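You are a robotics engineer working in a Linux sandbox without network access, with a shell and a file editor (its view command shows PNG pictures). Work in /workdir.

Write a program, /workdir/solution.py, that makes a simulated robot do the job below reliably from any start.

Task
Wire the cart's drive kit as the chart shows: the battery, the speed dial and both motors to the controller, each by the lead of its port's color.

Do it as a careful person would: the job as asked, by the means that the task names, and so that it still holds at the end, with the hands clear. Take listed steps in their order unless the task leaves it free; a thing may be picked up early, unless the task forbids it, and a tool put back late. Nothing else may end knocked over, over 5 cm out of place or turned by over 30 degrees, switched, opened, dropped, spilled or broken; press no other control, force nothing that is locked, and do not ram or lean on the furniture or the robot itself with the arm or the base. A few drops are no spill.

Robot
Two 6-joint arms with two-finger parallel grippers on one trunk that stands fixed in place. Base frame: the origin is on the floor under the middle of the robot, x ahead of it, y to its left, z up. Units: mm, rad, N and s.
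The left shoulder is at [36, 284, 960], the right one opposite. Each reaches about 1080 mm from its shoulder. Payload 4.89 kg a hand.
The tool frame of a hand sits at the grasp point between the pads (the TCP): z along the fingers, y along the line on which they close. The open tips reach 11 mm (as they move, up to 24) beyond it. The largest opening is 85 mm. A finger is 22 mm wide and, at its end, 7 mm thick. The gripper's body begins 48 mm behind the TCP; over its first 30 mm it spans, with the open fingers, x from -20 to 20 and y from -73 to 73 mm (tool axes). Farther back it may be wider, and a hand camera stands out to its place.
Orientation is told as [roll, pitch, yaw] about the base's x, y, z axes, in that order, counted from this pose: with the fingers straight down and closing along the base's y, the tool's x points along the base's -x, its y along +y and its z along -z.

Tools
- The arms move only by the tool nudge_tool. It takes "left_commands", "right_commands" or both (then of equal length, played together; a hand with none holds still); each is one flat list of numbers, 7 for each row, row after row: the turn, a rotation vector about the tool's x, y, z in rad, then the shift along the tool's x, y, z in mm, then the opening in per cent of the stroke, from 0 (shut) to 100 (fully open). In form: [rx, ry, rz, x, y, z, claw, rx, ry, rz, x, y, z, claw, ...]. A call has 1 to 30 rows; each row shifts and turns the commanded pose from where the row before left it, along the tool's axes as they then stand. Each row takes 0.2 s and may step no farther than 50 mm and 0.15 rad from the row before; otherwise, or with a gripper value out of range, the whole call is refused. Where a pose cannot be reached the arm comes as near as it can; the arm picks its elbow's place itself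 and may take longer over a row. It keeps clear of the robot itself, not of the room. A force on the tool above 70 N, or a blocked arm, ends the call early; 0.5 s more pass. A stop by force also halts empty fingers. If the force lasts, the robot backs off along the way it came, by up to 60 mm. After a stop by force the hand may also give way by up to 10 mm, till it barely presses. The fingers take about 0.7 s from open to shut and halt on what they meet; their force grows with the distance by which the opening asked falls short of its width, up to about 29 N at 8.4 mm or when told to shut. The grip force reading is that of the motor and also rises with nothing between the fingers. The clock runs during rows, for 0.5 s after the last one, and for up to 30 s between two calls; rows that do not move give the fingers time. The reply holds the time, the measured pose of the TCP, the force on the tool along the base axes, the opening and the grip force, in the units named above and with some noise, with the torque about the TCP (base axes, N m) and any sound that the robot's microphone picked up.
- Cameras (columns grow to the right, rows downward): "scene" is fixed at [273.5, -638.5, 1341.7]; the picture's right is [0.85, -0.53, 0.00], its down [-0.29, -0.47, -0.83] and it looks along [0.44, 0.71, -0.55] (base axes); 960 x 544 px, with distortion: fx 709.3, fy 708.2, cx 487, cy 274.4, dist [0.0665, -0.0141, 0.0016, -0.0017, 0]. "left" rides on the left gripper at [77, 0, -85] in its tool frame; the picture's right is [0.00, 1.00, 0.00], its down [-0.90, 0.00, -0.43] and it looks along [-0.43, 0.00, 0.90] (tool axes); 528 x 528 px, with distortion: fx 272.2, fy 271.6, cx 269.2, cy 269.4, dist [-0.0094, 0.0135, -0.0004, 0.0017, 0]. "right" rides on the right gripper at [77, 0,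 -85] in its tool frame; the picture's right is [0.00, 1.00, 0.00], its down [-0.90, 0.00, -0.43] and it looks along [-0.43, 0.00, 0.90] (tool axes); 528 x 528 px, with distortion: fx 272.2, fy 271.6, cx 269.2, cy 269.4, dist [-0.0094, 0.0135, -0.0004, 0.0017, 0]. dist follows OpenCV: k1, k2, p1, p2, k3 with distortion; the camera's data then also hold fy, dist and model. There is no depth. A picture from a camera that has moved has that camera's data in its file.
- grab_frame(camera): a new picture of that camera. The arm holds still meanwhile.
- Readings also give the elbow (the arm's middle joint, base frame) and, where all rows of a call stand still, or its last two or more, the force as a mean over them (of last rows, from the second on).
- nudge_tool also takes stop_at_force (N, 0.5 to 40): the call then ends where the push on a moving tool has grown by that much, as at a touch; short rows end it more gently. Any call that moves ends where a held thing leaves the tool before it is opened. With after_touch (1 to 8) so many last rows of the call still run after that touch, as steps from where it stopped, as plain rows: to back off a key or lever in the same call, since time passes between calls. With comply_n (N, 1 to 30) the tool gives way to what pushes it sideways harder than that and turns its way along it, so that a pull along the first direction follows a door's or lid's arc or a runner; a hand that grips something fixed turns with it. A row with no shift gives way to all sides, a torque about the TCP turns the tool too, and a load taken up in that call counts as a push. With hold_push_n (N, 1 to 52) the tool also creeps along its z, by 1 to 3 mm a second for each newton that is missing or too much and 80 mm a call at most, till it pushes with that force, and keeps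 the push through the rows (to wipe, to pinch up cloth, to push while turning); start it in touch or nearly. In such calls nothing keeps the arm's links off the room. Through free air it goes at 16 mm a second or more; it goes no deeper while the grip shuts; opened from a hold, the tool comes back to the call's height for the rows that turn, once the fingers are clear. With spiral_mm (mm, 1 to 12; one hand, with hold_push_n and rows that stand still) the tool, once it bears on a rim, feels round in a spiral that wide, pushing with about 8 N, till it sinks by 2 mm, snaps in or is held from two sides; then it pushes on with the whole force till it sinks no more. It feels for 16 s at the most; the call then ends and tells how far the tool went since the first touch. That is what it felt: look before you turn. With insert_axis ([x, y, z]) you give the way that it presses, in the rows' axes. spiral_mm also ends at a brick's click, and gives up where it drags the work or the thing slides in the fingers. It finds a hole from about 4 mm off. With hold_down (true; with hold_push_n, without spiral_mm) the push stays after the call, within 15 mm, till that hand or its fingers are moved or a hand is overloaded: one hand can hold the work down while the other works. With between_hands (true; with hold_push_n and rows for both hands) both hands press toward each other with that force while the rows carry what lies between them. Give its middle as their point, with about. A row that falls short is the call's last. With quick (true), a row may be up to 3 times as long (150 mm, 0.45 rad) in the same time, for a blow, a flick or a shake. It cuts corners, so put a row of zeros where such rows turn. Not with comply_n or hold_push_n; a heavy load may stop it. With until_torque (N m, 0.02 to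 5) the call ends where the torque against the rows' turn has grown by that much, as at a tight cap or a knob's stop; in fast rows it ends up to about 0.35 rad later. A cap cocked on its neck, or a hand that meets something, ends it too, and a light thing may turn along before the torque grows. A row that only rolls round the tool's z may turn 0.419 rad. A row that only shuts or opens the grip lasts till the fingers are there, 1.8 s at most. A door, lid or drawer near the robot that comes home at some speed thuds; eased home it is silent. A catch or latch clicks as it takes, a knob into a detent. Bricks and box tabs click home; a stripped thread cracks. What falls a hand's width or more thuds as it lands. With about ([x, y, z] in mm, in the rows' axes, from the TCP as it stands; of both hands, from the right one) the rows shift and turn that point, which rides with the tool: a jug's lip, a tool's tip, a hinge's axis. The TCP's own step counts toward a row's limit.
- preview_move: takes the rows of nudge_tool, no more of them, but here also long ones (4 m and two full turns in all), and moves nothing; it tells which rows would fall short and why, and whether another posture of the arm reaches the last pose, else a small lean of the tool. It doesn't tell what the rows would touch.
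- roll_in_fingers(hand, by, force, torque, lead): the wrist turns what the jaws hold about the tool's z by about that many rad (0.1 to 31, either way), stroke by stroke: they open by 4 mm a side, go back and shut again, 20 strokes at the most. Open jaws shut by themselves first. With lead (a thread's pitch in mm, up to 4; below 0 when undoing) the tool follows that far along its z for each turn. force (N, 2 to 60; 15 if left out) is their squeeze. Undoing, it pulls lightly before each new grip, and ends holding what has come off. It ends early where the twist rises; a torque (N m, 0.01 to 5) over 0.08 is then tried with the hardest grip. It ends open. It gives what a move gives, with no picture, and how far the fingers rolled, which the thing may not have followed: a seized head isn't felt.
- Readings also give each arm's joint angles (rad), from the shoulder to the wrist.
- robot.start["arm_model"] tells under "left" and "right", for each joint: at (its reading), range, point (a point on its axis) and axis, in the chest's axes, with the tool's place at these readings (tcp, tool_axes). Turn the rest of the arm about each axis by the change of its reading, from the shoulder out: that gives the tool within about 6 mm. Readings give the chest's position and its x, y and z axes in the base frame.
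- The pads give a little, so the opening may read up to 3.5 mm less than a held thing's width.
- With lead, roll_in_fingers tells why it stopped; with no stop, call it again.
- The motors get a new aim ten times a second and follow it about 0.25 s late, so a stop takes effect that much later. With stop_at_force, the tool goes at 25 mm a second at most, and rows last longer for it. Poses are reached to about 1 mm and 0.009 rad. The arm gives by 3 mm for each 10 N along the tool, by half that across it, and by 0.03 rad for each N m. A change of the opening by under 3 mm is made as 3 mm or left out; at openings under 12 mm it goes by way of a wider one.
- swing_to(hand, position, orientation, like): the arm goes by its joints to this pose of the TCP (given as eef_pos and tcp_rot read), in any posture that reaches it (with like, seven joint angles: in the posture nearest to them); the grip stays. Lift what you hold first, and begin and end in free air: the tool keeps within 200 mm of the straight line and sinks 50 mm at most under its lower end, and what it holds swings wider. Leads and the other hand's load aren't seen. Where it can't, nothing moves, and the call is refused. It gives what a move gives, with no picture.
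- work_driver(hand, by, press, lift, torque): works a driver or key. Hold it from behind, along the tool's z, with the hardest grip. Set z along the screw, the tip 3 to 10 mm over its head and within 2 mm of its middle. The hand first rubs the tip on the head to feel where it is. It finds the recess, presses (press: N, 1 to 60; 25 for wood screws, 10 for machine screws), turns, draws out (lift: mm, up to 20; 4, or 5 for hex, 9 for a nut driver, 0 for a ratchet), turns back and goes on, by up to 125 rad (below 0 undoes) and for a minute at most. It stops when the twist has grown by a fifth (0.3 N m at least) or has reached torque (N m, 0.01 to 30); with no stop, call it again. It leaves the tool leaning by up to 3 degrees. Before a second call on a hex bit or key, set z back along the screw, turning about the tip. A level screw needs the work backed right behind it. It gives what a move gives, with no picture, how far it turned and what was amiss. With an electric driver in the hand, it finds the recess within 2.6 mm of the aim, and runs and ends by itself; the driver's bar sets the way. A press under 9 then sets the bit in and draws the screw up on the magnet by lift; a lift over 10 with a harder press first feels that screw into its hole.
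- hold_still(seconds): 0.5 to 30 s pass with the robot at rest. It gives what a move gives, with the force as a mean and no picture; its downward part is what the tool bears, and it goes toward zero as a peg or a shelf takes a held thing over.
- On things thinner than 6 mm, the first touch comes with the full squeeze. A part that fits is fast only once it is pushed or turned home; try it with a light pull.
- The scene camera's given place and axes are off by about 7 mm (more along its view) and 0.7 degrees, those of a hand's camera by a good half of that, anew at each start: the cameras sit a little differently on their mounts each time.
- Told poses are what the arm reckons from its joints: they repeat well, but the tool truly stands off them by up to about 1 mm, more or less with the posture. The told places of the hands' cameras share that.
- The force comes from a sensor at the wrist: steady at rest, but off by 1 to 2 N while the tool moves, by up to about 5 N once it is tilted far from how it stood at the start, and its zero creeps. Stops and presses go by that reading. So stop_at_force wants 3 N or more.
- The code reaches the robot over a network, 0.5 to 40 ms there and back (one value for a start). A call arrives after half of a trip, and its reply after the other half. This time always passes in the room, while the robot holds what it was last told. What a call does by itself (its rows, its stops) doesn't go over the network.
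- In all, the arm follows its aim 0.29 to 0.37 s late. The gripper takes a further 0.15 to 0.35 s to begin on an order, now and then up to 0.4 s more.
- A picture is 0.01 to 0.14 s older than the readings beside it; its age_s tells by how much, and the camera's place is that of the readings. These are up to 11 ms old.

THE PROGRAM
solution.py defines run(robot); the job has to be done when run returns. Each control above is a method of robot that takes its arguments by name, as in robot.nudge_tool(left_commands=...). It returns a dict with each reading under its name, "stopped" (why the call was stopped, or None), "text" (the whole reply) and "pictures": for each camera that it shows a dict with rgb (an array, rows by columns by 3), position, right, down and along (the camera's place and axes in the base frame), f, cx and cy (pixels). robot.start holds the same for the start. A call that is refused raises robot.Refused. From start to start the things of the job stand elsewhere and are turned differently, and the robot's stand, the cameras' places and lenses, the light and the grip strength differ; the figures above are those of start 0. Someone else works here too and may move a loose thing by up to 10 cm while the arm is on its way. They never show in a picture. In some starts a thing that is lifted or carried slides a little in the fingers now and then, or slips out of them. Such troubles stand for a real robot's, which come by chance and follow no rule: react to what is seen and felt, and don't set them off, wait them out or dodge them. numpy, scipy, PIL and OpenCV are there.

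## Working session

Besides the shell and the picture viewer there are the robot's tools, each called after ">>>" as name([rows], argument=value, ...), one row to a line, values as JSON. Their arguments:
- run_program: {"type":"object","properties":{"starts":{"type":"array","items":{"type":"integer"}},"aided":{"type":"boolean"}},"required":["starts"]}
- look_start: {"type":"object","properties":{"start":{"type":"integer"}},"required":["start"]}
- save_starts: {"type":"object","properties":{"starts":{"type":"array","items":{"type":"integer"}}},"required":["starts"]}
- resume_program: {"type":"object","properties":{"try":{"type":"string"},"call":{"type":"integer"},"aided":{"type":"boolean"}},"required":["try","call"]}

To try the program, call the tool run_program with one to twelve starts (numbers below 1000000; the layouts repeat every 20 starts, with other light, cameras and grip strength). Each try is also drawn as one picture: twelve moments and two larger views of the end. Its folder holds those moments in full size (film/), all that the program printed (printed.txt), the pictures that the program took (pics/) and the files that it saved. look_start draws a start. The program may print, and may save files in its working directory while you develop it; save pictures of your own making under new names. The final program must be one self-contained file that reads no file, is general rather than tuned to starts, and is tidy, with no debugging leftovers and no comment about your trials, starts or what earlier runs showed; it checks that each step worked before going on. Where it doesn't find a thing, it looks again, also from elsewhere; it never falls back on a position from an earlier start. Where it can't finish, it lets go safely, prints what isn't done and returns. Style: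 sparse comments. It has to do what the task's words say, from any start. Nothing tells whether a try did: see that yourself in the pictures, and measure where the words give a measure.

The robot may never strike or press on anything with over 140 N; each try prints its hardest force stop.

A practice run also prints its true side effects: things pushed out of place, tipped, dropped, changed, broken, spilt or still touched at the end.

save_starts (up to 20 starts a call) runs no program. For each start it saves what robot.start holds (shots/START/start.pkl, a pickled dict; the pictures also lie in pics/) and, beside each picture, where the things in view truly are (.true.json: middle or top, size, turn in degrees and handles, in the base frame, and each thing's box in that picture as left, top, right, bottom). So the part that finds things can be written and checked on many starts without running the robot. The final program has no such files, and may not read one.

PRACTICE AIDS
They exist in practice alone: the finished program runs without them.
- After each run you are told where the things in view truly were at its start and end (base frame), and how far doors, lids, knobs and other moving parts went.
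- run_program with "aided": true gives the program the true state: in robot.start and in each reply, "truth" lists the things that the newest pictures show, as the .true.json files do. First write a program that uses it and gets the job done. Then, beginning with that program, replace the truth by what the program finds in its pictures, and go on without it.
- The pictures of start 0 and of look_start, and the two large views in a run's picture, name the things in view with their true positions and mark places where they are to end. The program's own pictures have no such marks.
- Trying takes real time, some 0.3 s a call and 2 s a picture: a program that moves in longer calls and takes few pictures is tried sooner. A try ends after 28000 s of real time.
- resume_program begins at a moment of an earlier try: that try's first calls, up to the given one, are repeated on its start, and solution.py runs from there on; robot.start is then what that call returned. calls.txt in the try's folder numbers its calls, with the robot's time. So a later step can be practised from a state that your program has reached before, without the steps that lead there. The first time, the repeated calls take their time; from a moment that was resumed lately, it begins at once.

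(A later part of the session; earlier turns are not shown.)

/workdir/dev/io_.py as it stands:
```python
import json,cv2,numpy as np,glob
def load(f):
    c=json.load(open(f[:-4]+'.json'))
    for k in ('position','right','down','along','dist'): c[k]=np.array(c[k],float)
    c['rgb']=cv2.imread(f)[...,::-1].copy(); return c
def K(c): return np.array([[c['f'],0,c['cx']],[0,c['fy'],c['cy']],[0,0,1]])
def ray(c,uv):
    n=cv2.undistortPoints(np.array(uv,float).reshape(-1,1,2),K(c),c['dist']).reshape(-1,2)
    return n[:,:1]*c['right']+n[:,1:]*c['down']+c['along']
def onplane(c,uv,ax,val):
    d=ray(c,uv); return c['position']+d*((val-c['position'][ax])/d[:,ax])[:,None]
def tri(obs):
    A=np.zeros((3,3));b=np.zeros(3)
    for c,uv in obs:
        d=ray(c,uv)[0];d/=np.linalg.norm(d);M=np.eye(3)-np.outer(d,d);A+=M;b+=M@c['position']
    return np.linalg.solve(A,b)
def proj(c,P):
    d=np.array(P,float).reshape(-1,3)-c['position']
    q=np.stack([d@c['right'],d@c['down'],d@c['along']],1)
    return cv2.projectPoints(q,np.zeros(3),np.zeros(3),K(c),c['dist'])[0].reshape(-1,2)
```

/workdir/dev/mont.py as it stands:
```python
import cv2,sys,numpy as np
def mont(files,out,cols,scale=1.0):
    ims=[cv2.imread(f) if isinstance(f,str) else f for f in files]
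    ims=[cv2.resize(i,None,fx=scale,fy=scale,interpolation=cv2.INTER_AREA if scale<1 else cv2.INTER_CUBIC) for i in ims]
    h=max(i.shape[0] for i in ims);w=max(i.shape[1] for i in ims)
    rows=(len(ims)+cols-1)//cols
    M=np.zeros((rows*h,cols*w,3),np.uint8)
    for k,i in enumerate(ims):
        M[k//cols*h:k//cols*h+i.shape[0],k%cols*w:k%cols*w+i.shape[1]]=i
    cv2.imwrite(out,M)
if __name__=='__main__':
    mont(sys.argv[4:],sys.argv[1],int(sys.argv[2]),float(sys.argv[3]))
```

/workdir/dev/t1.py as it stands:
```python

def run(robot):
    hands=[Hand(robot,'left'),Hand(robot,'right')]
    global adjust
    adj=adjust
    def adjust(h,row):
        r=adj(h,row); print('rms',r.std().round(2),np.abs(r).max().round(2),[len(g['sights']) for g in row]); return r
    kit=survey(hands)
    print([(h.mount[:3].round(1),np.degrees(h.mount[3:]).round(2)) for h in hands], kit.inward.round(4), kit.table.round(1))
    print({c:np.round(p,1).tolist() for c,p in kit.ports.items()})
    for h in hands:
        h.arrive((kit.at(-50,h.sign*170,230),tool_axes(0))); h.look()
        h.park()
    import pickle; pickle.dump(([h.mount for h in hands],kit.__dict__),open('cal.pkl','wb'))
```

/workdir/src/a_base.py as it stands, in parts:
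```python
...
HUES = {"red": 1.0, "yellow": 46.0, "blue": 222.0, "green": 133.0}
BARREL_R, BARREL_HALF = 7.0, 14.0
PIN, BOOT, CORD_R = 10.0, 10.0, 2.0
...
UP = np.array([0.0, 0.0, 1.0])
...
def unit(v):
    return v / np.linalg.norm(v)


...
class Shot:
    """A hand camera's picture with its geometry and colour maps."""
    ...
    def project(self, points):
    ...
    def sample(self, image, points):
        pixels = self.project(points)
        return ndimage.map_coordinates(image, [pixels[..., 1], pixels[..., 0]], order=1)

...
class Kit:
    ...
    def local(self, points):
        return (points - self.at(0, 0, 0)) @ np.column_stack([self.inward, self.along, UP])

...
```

View /workdir/v/a.jpg

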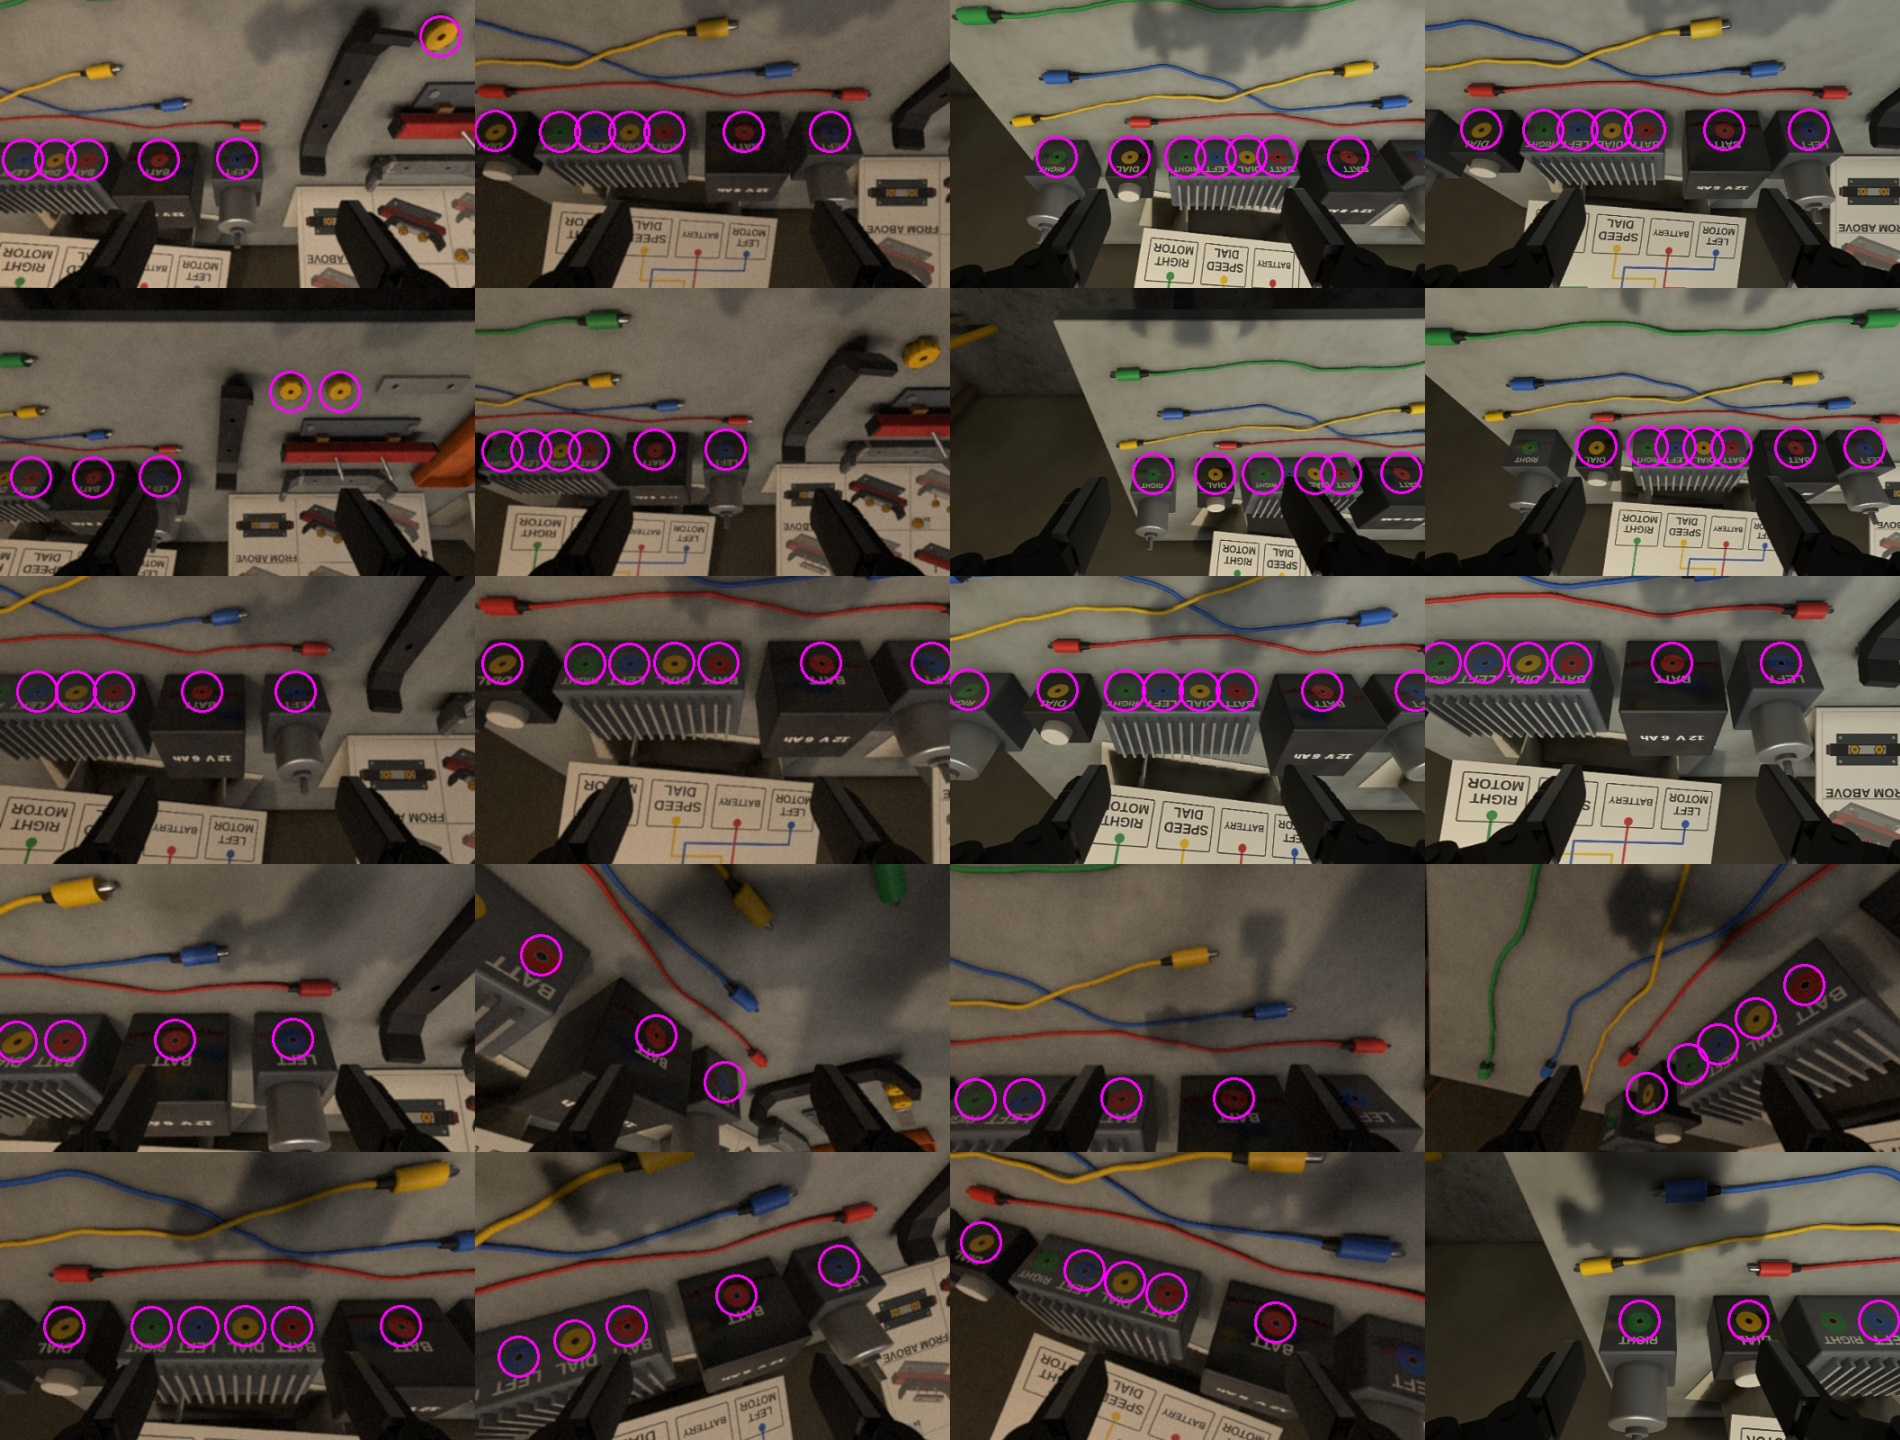

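```bash
cd /workdir; cat > src/b_plugs.py <<'E'

# ---------------------------------------------------------------- plugs

@dataclass
class Plug:
    colour: str
    centre: np.ndarray
    axis: np.ndarray  # from the cord to the pin

    @property
    def yaw(self):
        return np.arctan2(self.axis[1], self.axis[0])

    @property
    def pitch(self):
        return np.arcsin(np.clip(self.axis[2], -1, 1))

    @property
    def axes(self):
        side = unit(np.cross(UP, self.axis) + 1e-9)
        return np.column_stack([self.axis, side, np.cross(self.axis, side)])

    def at(self, ahead, left=0.0, up=0.0):
        return self.centre + np.stack(np.broadcast_arrays(ahead, left, up), -1) @ self.axes.T

    def moved(self, x):
        """Shifted along its own axes by x[:3], its pin swung left and up by x[3:5]."""
        return Plug(self.colour, self.at(*x[:3]), unit(self.axes @ (1.0, x[3], x[4])))

    def carried(self, before, after):
        """Where it is once the hand that holds it has gone from one pose to another."""
        turn = after[1] @ before[1].T
        return Plug(self.colour, after[0] + turn @ (self.centre - before[0]), turn @ self.axis)


def outside(shot, plug, pixels, rear, front, radius):
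    """Signed distance in pixels from the outline of a cylinder on the plug's axis."""
    angle = np.linspace(0, 2 * np.pi, 28, endpoint=False)
    rims = plug.at(np.array([[rear], [front]]), radius * np.cos(angle), radius * np.sin(angle))
    points = shot.project(rims.reshape(-1, 3))
    hull = points[cv2.convexHull(points.astype(np.float32), returnPoints=False)[:, 0]]
    edges = np.roll(hull, -1, 0) - hull
    normals = edges[:, ::-1] * (1, -1) / (np.linalg.norm(edges, axis=1, keepdims=True) + 1e-9)
    return (pixels @ normals.T - (hull * normals).sum(1)).max(1)


def window(shot, point, reach):
    """The pixels within reach (mm) of where a point shows."""
    u, v = shot.project(point)
    size = min(reach * shot.matrix[0, 0] / max((point - shot.place) @ shot.axes[:, 2], 1.0), 120)
    height, width = shot.value.shape
    cols, rows = np.meshgrid(np.arange(max(u - size, 0), min(u + size, width - 1), dtype=int),
                             np.arange(max(v - size, 0), min(v + size, height - 1), dtype=int))
    return np.column_stack([cols.ravel(), rows.ravel()])


def fit_plug(shots, guess, doubt, rounds=3):
    """Fits the barrel's outline to pictures. Returns the plug and how well it overlaps there (0 to 1)."""
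    x, overlap = np.zeros(6), 0.0
    doubt = np.array([*doubt, 0.7])
    hidden = [cv2.dilate(shot.others(guess.colour), np.ones((3, 3), np.uint8)) > 0.4 for shot in shots]

    def drawn(x, shot, pixels, soft):
        edge = outside(shot, guess.moved(x), pixels, -BARREL_HALF, BARREL_HALF, BARREL_R) - x[5]
        return 0.5 - 0.5 * np.tanh(edge / soft)

    for soft in np.geomspace(2.0, 0.8, rounds):
        plug, samples = guess.moved(x), []
        for shot, blocked in zip(shots, hidden):
            pixels = window(shot, plug.centre, 28)
            if len(pixels) < 100:
                return guess, 0.0
            keep = outside(shot, plug, pixels, -BARREL_HALF, BARREL_HALF, BARREL_R) < 2 + 3 * soft
            keep &= outside(shot, plug, pixels, -BARREL_HALF - 25, -BARREL_HALF, 4.0) > 0.5
            keep &= ~blocked[pixels[:, 1], pixels[:, 0]]
            pixels = pixels[keep]
            samples.append((shot, pixels, shot.cover[guess.colour][pixels[:, 1], pixels[:, 0]]))

        def misses(x):
            return np.concatenate([drawn(x, shot, pixels, soft) - seen for shot, pixels, seen in samples] + [x / doubt])

        x = least_squares(misses, x, x_scale=doubt, max_nfev=20, ftol=1e-4, xtol=1e-4).x
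        overlap = min(np.minimum(drawn(x, shot, pixels, soft), seen).sum()
                      / (np.maximum(drawn(x, shot, pixels, soft), seen).sum() + 1) for shot, pixels, seen in samples)
    return guess.moved(x), overlap


def cord_end_score(shot, plug):
    """How much the plug's rear looks like the cord's end: a dark boot, then the cord."""
    ahead, left = np.meshgrid(np.arange(-36.0, -26), np.arange(-7.0, 8))
    points = plug.at(ahead, left, -1.0)
    cord = np.maximum(shot.sample(shot.cover[plug.colour], points), 0.5 * shot.sample(shot.others(plug.colour), points))
    ahead, left = np.meshgrid(np.arange(-22.0, -17), np.arange(-2.0, 3))
    boot = np.median(shot.sample(shot.value, plug.at(ahead, left)))
    beside = np.median(shot.sample(shot.value, plug.at(ahead, 6 * left)))
    return cord.max(0).mean() + 0.7 * np.clip(1 - boot / (beside + 0.02), 0, 1)


def barrel_kernels():
    y, x = np.mgrid[-28:29, -28:29]
    for angle in np.linspace(0, np.pi, 18, endpoint=False):
        ahead = np.abs(x * np.cos(angle) + y * np.sin(angle))
        aside = np.abs(y * np.cos(angle) - x * np.sin(angle))
        core = (ahead <= 12) & (aside <= 5.5)
        sides = (ahead <= 12) & (aside >= 10.5) & (aside <= 14)
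        ends = (ahead >= 20) & (ahead <= 24) & (aside <= 7)
        yield angle, (core / core.sum()).astype(np.float32), (sides / sides.sum() + ends / ends.sum()).astype(np.float32)


class TopView:
    """A picture from above, laid out on the bench at 1 mm a cell, with the loose plugs in it."""

    def __init__(self, shot, kit):
        self.shot, self.kit = shot, kit
        nadir = kit.local(shot.place)
        self.corner = np.array([-300.0, round(nadir[1]) - 280.0])
        self.left, self.ahead = np.meshgrid(self.corner[1] + np.arange(560), self.corner[0] + np.arange(300))
        points = kit.at(0, 0, BARREL_R) + self.ahead[..., None] * kit.inward + self.left[..., None] * kit.along
        pixels = shot.project(points).astype(np.float32)
        self.seen = (pixels.min(-1) > 1) & (pixels.max(-1) < shot.value.shape[1] - 2)
        self.cover = {colour: cv2.remap(cover, pixels[..., 0], pixels[..., 1], cv2.INTER_LINEAR)
                      for colour, cover in shot.cover.items()}
        self.plugs = [plug for colour in HUES for plug in self.find(colour)]

    def cells(self, points):
        return np.moveaxis(self.kit.local(points)[..., :2] - self.corner, -1, 0)

    def read(self, layer, points):
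        return ndimage.map_coordinates(layer, self.cells(points), order=0, mode="nearest")

    def find(self, colour):
        own = self.cover[colour]
        others = np.max([cover for name, cover in self.cover.items() if name != colour], axis=0)
        between = cv2.morphologyEx(own, cv2.MORPH_CLOSE, np.ones((9, 9), np.uint8))
        filled = np.maximum(own, 0.8 * np.minimum(others, between))
        angles, scores = zip(*((angle, cv2.filter2D(filled, -1, core) - 0.6 * cv2.filter2D(own, -1, ring))
                               for angle, core, ring in barrel_kernels()))
        score, best = np.max(scores, axis=0), np.argmax(scores, axis=0)
        plugs = []
        for _ in range(6):
            cell = np.unravel_index(score.argmax(), score.shape)
            if score[cell] < 0.55:
                break
            score[np.hypot(self.ahead - self.ahead[cell], self.left - self.left[cell]) < 13] = 0
            centre = self.kit.at(self.ahead[cell], self.left[cell], BARREL_R)
            if any(np.linalg.norm(centre - plug.centre) < 13 for plug in plugs) or self.is_seated(colour, centre):
                continue
            axis = np.cos(angles[best[cell]]) * self.kit.along + np.sin(angles[best[cell]]) * self.kit.inward
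            ways = [fit_plug([self.shot], Plug(colour, centre, way), (5, 5, 0.1, 0.3, 0.01), 2) for way in (axis, -axis)]
            ends = [cord_end_score(self.shot, plug) for plug, _ in ways]
            plug, overlap = ways[int(np.argmax(ends))]
            if overlap > 0.7 and max(ends) > 0.6:
                plugs.append(plug)
        return plugs

    def is_seated(self, colour, centre):
        pixel = self.shot.project(centre)[None]
        return any(outside(self.shot, seated_plug(self.kit, colour, port), pixel, -BARREL_HALF, BARREL_HALF,
                           BARREL_R)[0] < 1 and filled_port(self.shot, self.kit, colour, port)
                   for port in self.kit.ports[colour])

    def distance_to(self, plug, rear, front):
        """Each cell's distance from a stretch of the plug's axis."""
        centre, axis = self.kit.local(plug.centre), self.kit.local(plug.centre + plug.axis)
        axis = unit((axis - centre)[:2])
        ahead, left = self.ahead - centre[0], self.left - centre[1]
        share = np.clip(ahead * axis[0] + left * axis[1], rear, front)
        return np.hypot(ahead - share * axis[0], left - share * axis[1])

    def heights(self, plug):
        """How high things other than the plug and the first bit of its cord stand on the bench."""
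        body = self.distance_to(plug, -BARREL_HALF - BOOT, BARREL_HALF + PIN)
        heights = np.zeros(self.seen.shape, np.float32)
        for colour, cover in self.cover.items():
            cord = cover > 0.45
            if colour == plug.colour:
                cord &= self.distance_to(plug, -BARREL_HALF - 35, BARREL_HALF) > BARREL_R + 3
            on_top = cord & (self.distance_to(plug, 4 - BARREL_HALF - BOOT, BARREL_HALF + PIN - 4) < 3)
            level = np.full(cord.shape, 2 * CORD_R)
            if on_top.sum() > 4:
                level = np.maximum(level, np.minimum(18, 24 - 0.5 * ndimage.distance_transform_edt(~on_top)))
            heights = np.maximum(heights, cord * level)
        for other in self.plugs:
            if np.linalg.norm(other.centre - plug.centre) > 5 or other.colour != plug.colour:
                heights[(self.distance_to(other, -BARREL_HALF - 25, 0) < 4) & (heights > 0)] = 9
                heights[self.distance_to(other, 2 - BARREL_HALF - BOOT, BARREL_HALF + PIN - 2) < 3.5] = 11
                heights[self.distance_to(other, 4 - BARREL_HALF, BARREL_HALF - 4) < BARREL_R] = 2 * BARREL_R
        heights[(body < BARREL_R) & (heights <= 2 * CORD_R)] = 0
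        return cv2.dilate(heights.astype(np.float32), np.ones((3, 3), np.uint8))


def seated_plug(kit, colour, port):
    return Plug(colour, port - BARREL_HALF * kit.inward, kit.inward)


def filled_port(shot, kit, colour, port):
    """Whether a barrel of the port's colour stands out of it. The picture is one from above."""
    ahead, left = np.meshgrid(np.arange(-11.0, 2), np.arange(-4.0, 5))
    points = seated_plug(kit, colour, port).at(ahead, left, 3.0)
    own, others = shot.sample(shot.cover[colour], points), shot.sample(shot.others(colour), points)
    return own.sum() > 0.8 * (1 - others).sum() and own.mean() > 0.3

E
cat > dev/plugs.py <<'E'
import sys,glob,pickle,json,time; sys.path[:0]=['dev']
exec(open('src/a_base.py').read()+open('src/b_plugs.py').read())
from io_ import load
from mont import mont
ims=[]
for d in sys.argv[1:]:
    s=int(d.split('start')[1])%20
    T=[t for t in json.load(open(f'shots/{s}/pics/000_scene.true.json'))['things'] if 'plug' in t['name']]
    m,k=pickle.load(open(d+'/cal.pkl','rb')); kit=Kit(**k)
    for side,mm in zip(('left','right'),m):
        f=sorted(glob.glob(d+f'/pics/*{side}.png'))[-1]
        c=load(f);t0=time.time();sh=Shot(c,mm);tv=TopView(sh,kit);im=c['rgb'][...,::-1].copy()
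        out=[]
        for p in tv.plugs:
            t=min((t for t in T if t['name'].startswith(p.colour)),key=lambda t:np.linalg.norm(p.centre-t['centre']))
            e=p.centre-t['centre']; out.append('%s %.1f %.1f %.1f'%(p.colour[0],e[0],e[1],(np.degrees(p.yaw)-t['yaw'])%180-90)+('' if p.axis[1]*(p.centre[1]+60)>0 else ' WRONG'))
            a,b=sh.project(np.array([p.centre,p.at(30.)])).astype(int); cv2.arrowedLine(im,tuple(a),tuple(b),(255,0,255),1)
        print(d,side,round(time.time()-t0,1),out)
        ims.append(im[:330])
mont(ims,'v/a.jpg',4,.9)
E
cat src/a_base.py dev/t1.py > solution.py
```

```text
(no output)
```

>>> run_program(starts=[5,6,8,13,14,18])

```text
start 5: the program ran to its end; ended at 77 s after 51 calls; force stops 0; side effects: none; picture: runs/008_start5/film.png
truly, at the start (base frame, mm): red lead middle [679.0, -65.0, 744.0]; red plug middle [661.0, 146.0, 746.0], turned -176.0 degrees; red plug middle [700.0, -276.0, 746.0], turned 2.0 degrees; yellow lead middle [667.0, -174.0, 743.0]; yellow plug middle [663.0, 37.0, 746.0], turned -177.0 degrees; yellow plug middle [670.0, -385.0, 746.0], turned 0.0 degrees; blue lead middle [732.0, -130.0, 743.0]; blue plug middle [753.0, 80.0, 747.0], turned -6.0 degrees; blue plug middle [711.0, -341.0, 747.0], turned -6.0 degrees; green lead middle [607.0, -164.0, 743.0]; green plug middle [613.0, 48.0, 746.0], turned -2.0 degrees; green plug middle [597.0, -375.0, 746.0], turned 178.0 degrees; new bag bracket middle [710.0, 285.0, 765.0], turned -6.0 degrees; star knob middle [625.0, 360.0, 749.0], turned -90.0 degrees; star knob middle [625.0, 420.0, 749.0], turned -90.0 degrees
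truly, at the end (base frame, mm): red lead middle [679.0, -65.0, 744.0]; red plug middle [661.0, 146.0, 746.0], turned -176.0 degrees; red plug middle [700.0, -276.0, 746.0], turned 2.0 degrees; yellow lead middle [667.0, -174.0, 743.0]; yellow plug middle [663.0, 37.0, 746.0], turned -177.0 degrees; yellow plug middle [670.0, -385.0, 746.0], turned 0.0 degrees; blue lead middle [732.0, -130.0, 743.0]; blue plug middle [753.0, 80.0, 747.0], turned -6.0 degrees; blue plug middle [711.0, -341.0, 747.0], turned -6.0 degrees; green lead middle [607.0, -164.0, 743.0]; green plug middle [613.0, 48.0, 746.0], turned -2.0 degrees; green plug middle [597.0, -375.0, 746.0], turned 178.0 degrees; star knob middle [625.0, 420.0, 749.0], turned -90.0 degrees; clamp plate middle [625.0, 525.0, 744.0], turned -90.0 degrees; star knob middle [625.0, 360.0, 749.0], turned -90.0 degrees; new bag bracket middle [710.0, 285.0, 765.0], turned -6.0 degrees
rms 0.34 1.14 [13, 14, 14, 7, 15, 10, 13, 5]
[(array([-0.7, -0.4,  9.9]), array([ 0.  ,  0.11, -0.23])), (array([-4.5, -2.8,  5.2]), array([-0.33,  0.18, -0.06]))] [ 1.      0.0029 -0.    ] 740.7
{'red': [[790.1, -46.8, 775.6], [789.9, 55.0, 775.4]], 'yellow': [[790.5, -259.8, 775.7], [790.1, -90.8, 775.7]], 'blue': [[790.1, -134.7, 775.7], [788.7, 164.8, 775.7]], 'green': [[790.5, -364.8, 775.9], [790.3, -178.7, 775.7]]}

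start 6: the program ran to its end; ended at 71 s after 49 calls; force stops 0; side effects: none; picture: runs/008_start6/film.png
truly, at the start (base frame, mm): red lead middle [748.0, -30.0, 743.0]; red plug middle [752.0, 182.0, 746.0], turned 180.0 degrees; red plug middle [749.0, -242.0, 746.0], turned 0.0 degrees; yellow lead middle [709.0, -193.0, 744.0]; yellow plug middle [668.0, 15.0, 746.0], turned 9.0 degrees; yellow plug middle [746.0, -401.0, 746.0], turned -170.0 degrees; blue lead middle [698.0, -120.0, 743.0]; blue plug middle [715.0, 84.0, 747.0], turned -172.0 degrees; blue plug middle [678.0, -326.0, 747.0], turned 2.0 degrees; green lead middle [603.0, -164.0, 743.0]; green plug middle [591.0, 47.0, 746.0], turned 3.0 degrees; green plug middle [612.0, -376.0, 746.0], turned -177.0 degrees; new bag bracket middle [710.0, 285.0, 765.0], turned -6.0 degrees; star knob middle [625.0, 360.0, 749.0], turned -90.0 degrees; star knob middle [625.0, 420.0, 749.0], turned -90.0 degrees
truly, at the end (base frame, mm): red lead middle [748.0, -30.0, 743.0]; red plug middle [752.0, 182.0, 746.0], turned 180.0 degrees; red plug middle [749.0, -242.0, 746.0], turned 0.0 degrees; yellow lead middle [709.0, -193.0, 744.0]; yellow plug middle [668.0, 15.0, 746.0], turned 9.0 degrees; yellow plug middle [746.0, -401.0, 746.0], turned -170.0 degrees; blue lead middle [698.0, -120.0, 743.0]; blue plug middle [715.0, 84.0, 747.0], turned -172.0 degrees; blue plug middle [678.0, -326.0, 747.0], turned 2.0 degrees; green lead middle [603.0, -164.0, 743.0]; green plug middle [591.0, 47.0, 746.0], turned 3.0 degrees; green plug middle [612.0, -376.0, 746.0], turned -177.0 degrees; new bag bracket middle [710.0, 285.0, 765.0], turned -6.0 degrees; cracked bag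 bracket middle [840.0, 475.0, 765.0], turned -90.0 degrees
rms 2.39 24.77 [14, 14, 14, 15, 7, 10, 11, 3]
[(array([-3.5, -2.2,  3. ]), array([-0.01,  0.4 ,  0.2 ])), (array([-1.9,  4.3, -1. ]), array([0.15, 0.37, 0.12]))] [ 1.     -0.0012 -0.    ] 740.7
{'red': [[788.8, -47.1, 775.6], [788.8, 55.0, 775.9]], 'yellow': [[789.2, -260.8, 775.1], [789.0, -91.1, 775.5]], 'blue': [[788.9, -135.3, 775.7], [789.0, 164.9, 775.8]], 'green': [[787.7, -365.3, 776.3], [788.9, -179.4, 775.6]]}

start 8: the program ran to its end; ended at 149 s after 110 calls; force stops 0; side effects: none; picture: runs/008_start8/film.png
truly, at the start (base frame, mm): red lead middle [776.0, 30.0, 743.0]; red plug middle [804.0, 240.0, 746.0], turned 173.0 degrees; red plug middle [752.0, -180.0, 746.0], turned -7.0 degrees; yellow lead middle [720.0, 1.0, 743.0]; yellow plug middle [746.0, 211.0, 747.0], turned 173.0 degrees; yellow plug middle [694.0, -210.0, 747.0], turned -7.0 degrees; blue lead middle [746.0, -68.0, 743.0]; blue plug middle [755.0, 143.0, 747.0], turned -2.0 degrees; blue plug middle [738.0, -280.0, 747.0], turned -2.0 degrees; green lead middle [643.0, -45.0, 743.0]; green plug middle [650.0, 166.0, 746.0], turned -2.0 degrees; green plug middle [633.0, -257.0, 746.0], turned 178.0 degrees; new bag bracket middle [760.0, 335.0, 765.0], turned -6.0 degrees; star knob middle [675.0, 410.0, 749.0], turned -90.0 degrees; star knob middle [675.0, 470.0, 749.0], turned -90.0 degrees
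truly, at the end (base frame, mm): red lead middle [776.0, 30.0, 743.0]; red plug middle [804.0, 240.0, 746.0], turned 173.0 degrees; red plug middle [752.0, -180.0, 746.0], turned -7.0 degrees; yellow lead middle [720.0, 1.0, 743.0]; yellow plug middle [746.0, 211.0, 747.0], turned 173.0 degrees; yellow plug middle [694.0, -210.0, 747.0], turned -7.0 degrees; blue lead middle [746.0, -68.0, 743.0]; blue plug middle [755.0, 143.0, 747.0], turned -2.0 degrees; blue plug middle [738.0, -280.0, 747.0], turned -2.0 degrees; green lead middle [643.0, -45.0, 743.0]; green plug middle [650.0, 166.0, 746.0], turned -2.0 degrees; green plug middle [633.0, -257.0, 746.0], turned 178.0 degrees; new bag bracket middle [760.0, 335.0, 765.0], turned -6.0 degrees
rms 0.33 1.08 [10, 14, 14, 13, 14, 13, 8]
rms 0.35 1.35 [17, 23, 25, 22, 21, 20, 15]
rms 0.37 1.4 [24, 32, 34, 31, 3, 28, 28, 23]
[(array([ 1.3, -1. , -0.9]), array([ 0.05, -0.1 ,  0.37])), (array([-2.4,  1.1,  4.6]), array([-0.08,  0.01,  0.08]))] [ 1.e+00  8.e-04 -0.e+00] 741.3
{'red': [[839.9, 2.7, 776.3], [839.4, 104.8, 776.7]], 'yellow': [[839.8, -210.6, 776.4], [839.8, -41.4, 776.3]], 'blue': [[839.9, -85.6, 776.3], [839.7, 214.8, 776.1]], 'green': [[840.1, -315.4, 776.2], [839.8, -129.6, 776.4]]}

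start 13: the program crashed; ended at 131 s after 102 calls; force stops 0; side effects: none; picture: runs/008_start13/film.png
truly, at the start (base frame, mm): red lead middle [724.0, -61.0, 743.0]; red plug middle [754.0, 149.0, 746.0], turned 173.0 degrees; red plug middle [700.0, -271.0, 746.0], turned -7.0 degrees; yellow lead middle [662.0, -83.0, 743.0]; yellow plug middle [672.0, 129.0, 747.0], turned 176.0 degrees; yellow plug middle [652.0, -294.0, 747.0], turned -3.0 degrees; blue lead middle [712.0, 40.0, 744.0]; blue plug middle [704.0, 250.0, 746.0], turned -179.0 degrees; blue plug middle [772.0, -156.0, 746.0], turned 31.0 degrees; green lead middle [600.0, 15.0, 743.0]; green plug middle [601.0, 227.0, 746.0], turned -1.0 degrees; green plug middle [595.0, -197.0, 746.0], turned 179.0 degrees; new bag bracket middle [710.0, 385.0, 765.0], turned -6.0 degrees
truly, at the end (base frame, mm): red lead middle [724.0, -61.0, 743.0]; red plug middle [754.0, 149.0, 746.0], turned 173.0 degrees; yellow lead middle [662.0, -83.0, 743.0]; yellow plug middle [672.0, 129.0, 747.0], turned 176.0 degrees; yellow plug middle [652.0, -294.0, 747.0], turned -3.0 degrees; blue lead middle [712.0, 40.0, 744.0]; blue plug middle [704.0, 250.0, 746.0], turned -179.0 degrees; blue plug middle [772.0, -156.0, 746.0], turned 31.0 degrees; green lead middle [600.0, 15.0, 743.0]; green plug middle [601.0, 227.0, 746.0], turned -1.0 degrees; green plug middle [595.0, -197.0, 746.0], turned 179.0 degrees; new bag bracket middle [710.0, 385.0, 765.0], turned -6.0 degrees
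rms 0.34 1.12 [11, 15, 14, 13, 14, 8, 15, 7, 2]
rms 0.35 1.16 [20, 24, 24, 22, 24, 13, 25, 11, 2]
rms 0.36 1.55 [28, 32, 32, 29, 33, 18, 34, 16, 2]
Traceback (most recent call last):
  File "solution.py", line 383, in run
    print([(h.mount[:3].round(1),np.degrees(h.mount[3:]).round(2)) for h in hands], kit.inward.round(4), kit.table.round(1))
                                                                                    ^^^^^^^^^^
AttributeError: 'NoneType' object has no attribute 'inward'

start 14: the program ran to its end; ended at 71 s after 49 calls; force stops 0; side effects: none; picture: runs/008_start14/film.png
truly, at the start (base frame, mm): red lead middle [702.0, -87.0, 743.0]; red plug middle [744.0, 119.0, 746.0], turned 156.0 degrees; red plug middle [710.0, -297.0, 746.0], turned 5.0 degrees; yellow lead middle [659.0, 57.0, 743.0]; yellow plug middle [665.0, 269.0, 747.0], turned -2.0 degrees; yellow plug middle [655.0, -154.0, 747.0], turned -1.0 degrees; blue lead middle [748.0, 39.0, 743.0]; blue plug middle [744.0, 251.0, 747.0], turned -179.0 degrees; blue plug middle [750.0, -172.0, 747.0], turned 2.0 degrees; green lead middle [677.0, -6.0, 744.0]; green plug middle [637.0, 199.0, 746.0], turned 16.0 degrees; green plug middle [687.0, -217.0, 746.0], turned -176.0 degrees; new bag bracket middle [710.0, 385.0, 765.0], turned -6.0 degrees; star knob middle [625.0, 460.0, 749.0], turned -90.0 degrees
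truly, at the end (base frame, mm): red lead middle [702.0, -87.0, 743.0]; red plug middle [744.0, 119.0, 746.0], turned 156.0 degrees; red plug middle [710.0, -297.0, 746.0], turned 5.0 degrees; yellow lead middle [659.0, 57.0, 743.0]; yellow plug middle [665.0, 269.0, 747.0], turned -2.0 degrees; yellow plug middle [655.0, -154.0, 747.0], turned -1.0 degrees; blue lead middle [748.0, 39.0, 743.0]; blue plug middle [744.0, 251.0, 747.0], turned -179.0 degrees; blue plug middle [750.0, -172.0, 747.0], turned 2.0 degrees; green lead middle [677.0, -6.0, 744.0]; green plug middle [637.0, 199.0, 746.0], turned 16.0 degrees; green plug middle [687.0, -217.0, 746.0], turned -176.0 degrees; new bag bracket middle [710.0, 385.0, 765.0], turned -6.0 degrees
rms 0.38 1.19 [14, 12, 13, 14, 14, 8, 14, 7]
[(array([-2.2, -5.6, -0.7]), array([ 0.38, -0.08,  0.39])), (array([3.3, 2.7, 3.7]), array([-0.06, -0.45,  0.09]))] [ 1.     -0.0014 -0.    ] 740.5
{'red': [[790.4, 53.1, 775.4], [790.4, 155.2, 775.5]], 'yellow': [[790.3, -159.7, 775.3], [790.3, 9.3, 775.4]], 'blue': [[790.0, -34.6, 775.7], [790.4, 265.2, 775.6]], 'green': [[789.5, -264.6, 775.4], [790.0, -78.6, 775.5]]}

start 18: the program ran to its end; ended at 107 s after 78 calls; force stops 0; side effects: none; picture: runs/008_start18/film.png
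truly, at the start (base frame, mm): red lead middle [752.0, 97.0, 744.0]; red plug middle [755.0, 309.0, 746.0], turned -180.0 degrees; red plug middle [759.0, -114.0, 747.0], turned -2.0 degrees; yellow lead middle [746.0, -76.0, 744.0]; yellow plug middle [716.0, 130.0, 747.0], turned -153.0 degrees; yellow plug middle [749.0, -287.0, 746.0], turned -1.0 degrees; blue lead middle [699.0, 34.0, 743.0]; blue plug middle [678.0, 245.0, 747.0], turned 6.0 degrees; blue plug middle [720.0, -177.0, 747.0], turned 6.0 degrees; green lead middle [603.0, -13.0, 743.0]; green plug middle [603.0, 199.0, 746.0], turned -1.0 degrees; green plug middle [599.0, -225.0, 746.0], turned 179.0 degrees; new bag bracket middle [710.0, 385.0, 765.0], turned -6.0 degrees; star knob middle [625.0, 460.0, 749.0], turned -90.0 degrees; star knob middle [625.0, 520.0, 749.0], turned -90.0 degrees; cracked bag bracket middle [840.0, 575.0, 765.0], turned -90.0 degrees
truly, at the end (base frame, mm): red lead middle [752.0, 97.0, 744.0]; red plug middle [755.0, 309.0, 746.0], turned -180.0 degrees; red plug middle [759.0, -114.0, 747.0], turned -2.0 degrees; yellow lead middle [746.0, -76.0, 744.0]; yellow plug middle [716.0, 130.0, 747.0], turned -153.0 degrees; yellow plug middle [749.0, -287.0, 746.0], turned -1.0 degrees; blue lead middle [699.0, 34.0, 743.0]; blue plug middle [678.0, 245.0, 747.0], turned 6.0 degrees; blue plug middle [720.0, -177.0, 747.0], turned 6.0 degrees; green lead middle [603.0, -13.0, 743.0]; green plug middle [603.0, 199.0, 746.0], turned -1.0 degrees; green plug middle [599.0, -225.0, 746.0], turned 179.0 degrees; new bag bracket middle [710.0, 385.0, 765.0], turned -6.0 degrees
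rms 0.36 1.46 [14, 13, 14, 9, 15, 9, 3]
rms 0.37 1.39 [23, 20, 24, 18, 27, 15, 8, 2]
[(array([ 0.1, -4.4, -1.8]), array([-0.45, -0.35,  0.  ])), (array([ 1. , -3. ,  5.7]), array([-0.09, -0.03, -0.02]))] [ 1.      0.0037 -0.    ] 740.5
{'red': [[789.9, 53.1, 775.7], [789.9, 154.9, 775.4]], 'yellow': [[790.3, -159.4, 775.6], [790.1, 9.2, 775.7]], 'blue': [[790.0, -34.7, 775.7], [789.3, 264.8, 775.4]], 'green': [[791.6, -265.6, 774.7], [790.7, -78.5, 775.2]]}
```

```bash
cd /workdir; python3 dev/plugs.py runs/007_start{0,2} runs/008_*
```

```text
runs/007_start0 left 5.9 ['r 1.0 1.6 -2.7', 'y 0.8 1.2 0.0', 'b 0.3 1.1 0.2', 'g 1.4 0.7 0.0']
runs/007_start0 right 6.1 ['r 0.8 0.3 -0.3', 'y 0.8 0.7 -0.1', 'y 30.8 -303.7 6.4 WRONG', 'b 0.7 1.0 -0.5', 'g 0.9 0.5 -0.1']
runs/007_start2 left 6.3 ['r -2.0 0.4 0.4', 'y -1.3 0.5 0.2', 'b -1.4 0.5 -0.2', 'g -0.5 0.2 0.5']
runs/007_start2 right 6.1 ['r -0.9 -0.7 0.8', 'y -0.2 -0.5 -2.4', 'y 10.1 -133.5 3.9 WRONG', 'b -1.2 -0.4 -0.4', 'g 0.4 -1.0 -0.1']Traceback (most recent call last):
  File "/workdir/dev/plugs.py", line 9, in <module>
    m,k=pickle.load(open(d+'/cal.pkl','rb')); kit=Kit(**k)
                    ~~~~^^^^^^^^^^^^^^^^^^^
FileNotFoundError: [Errno 2] No such file or directory: 'runs/008_start13/cal.pkl'
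```

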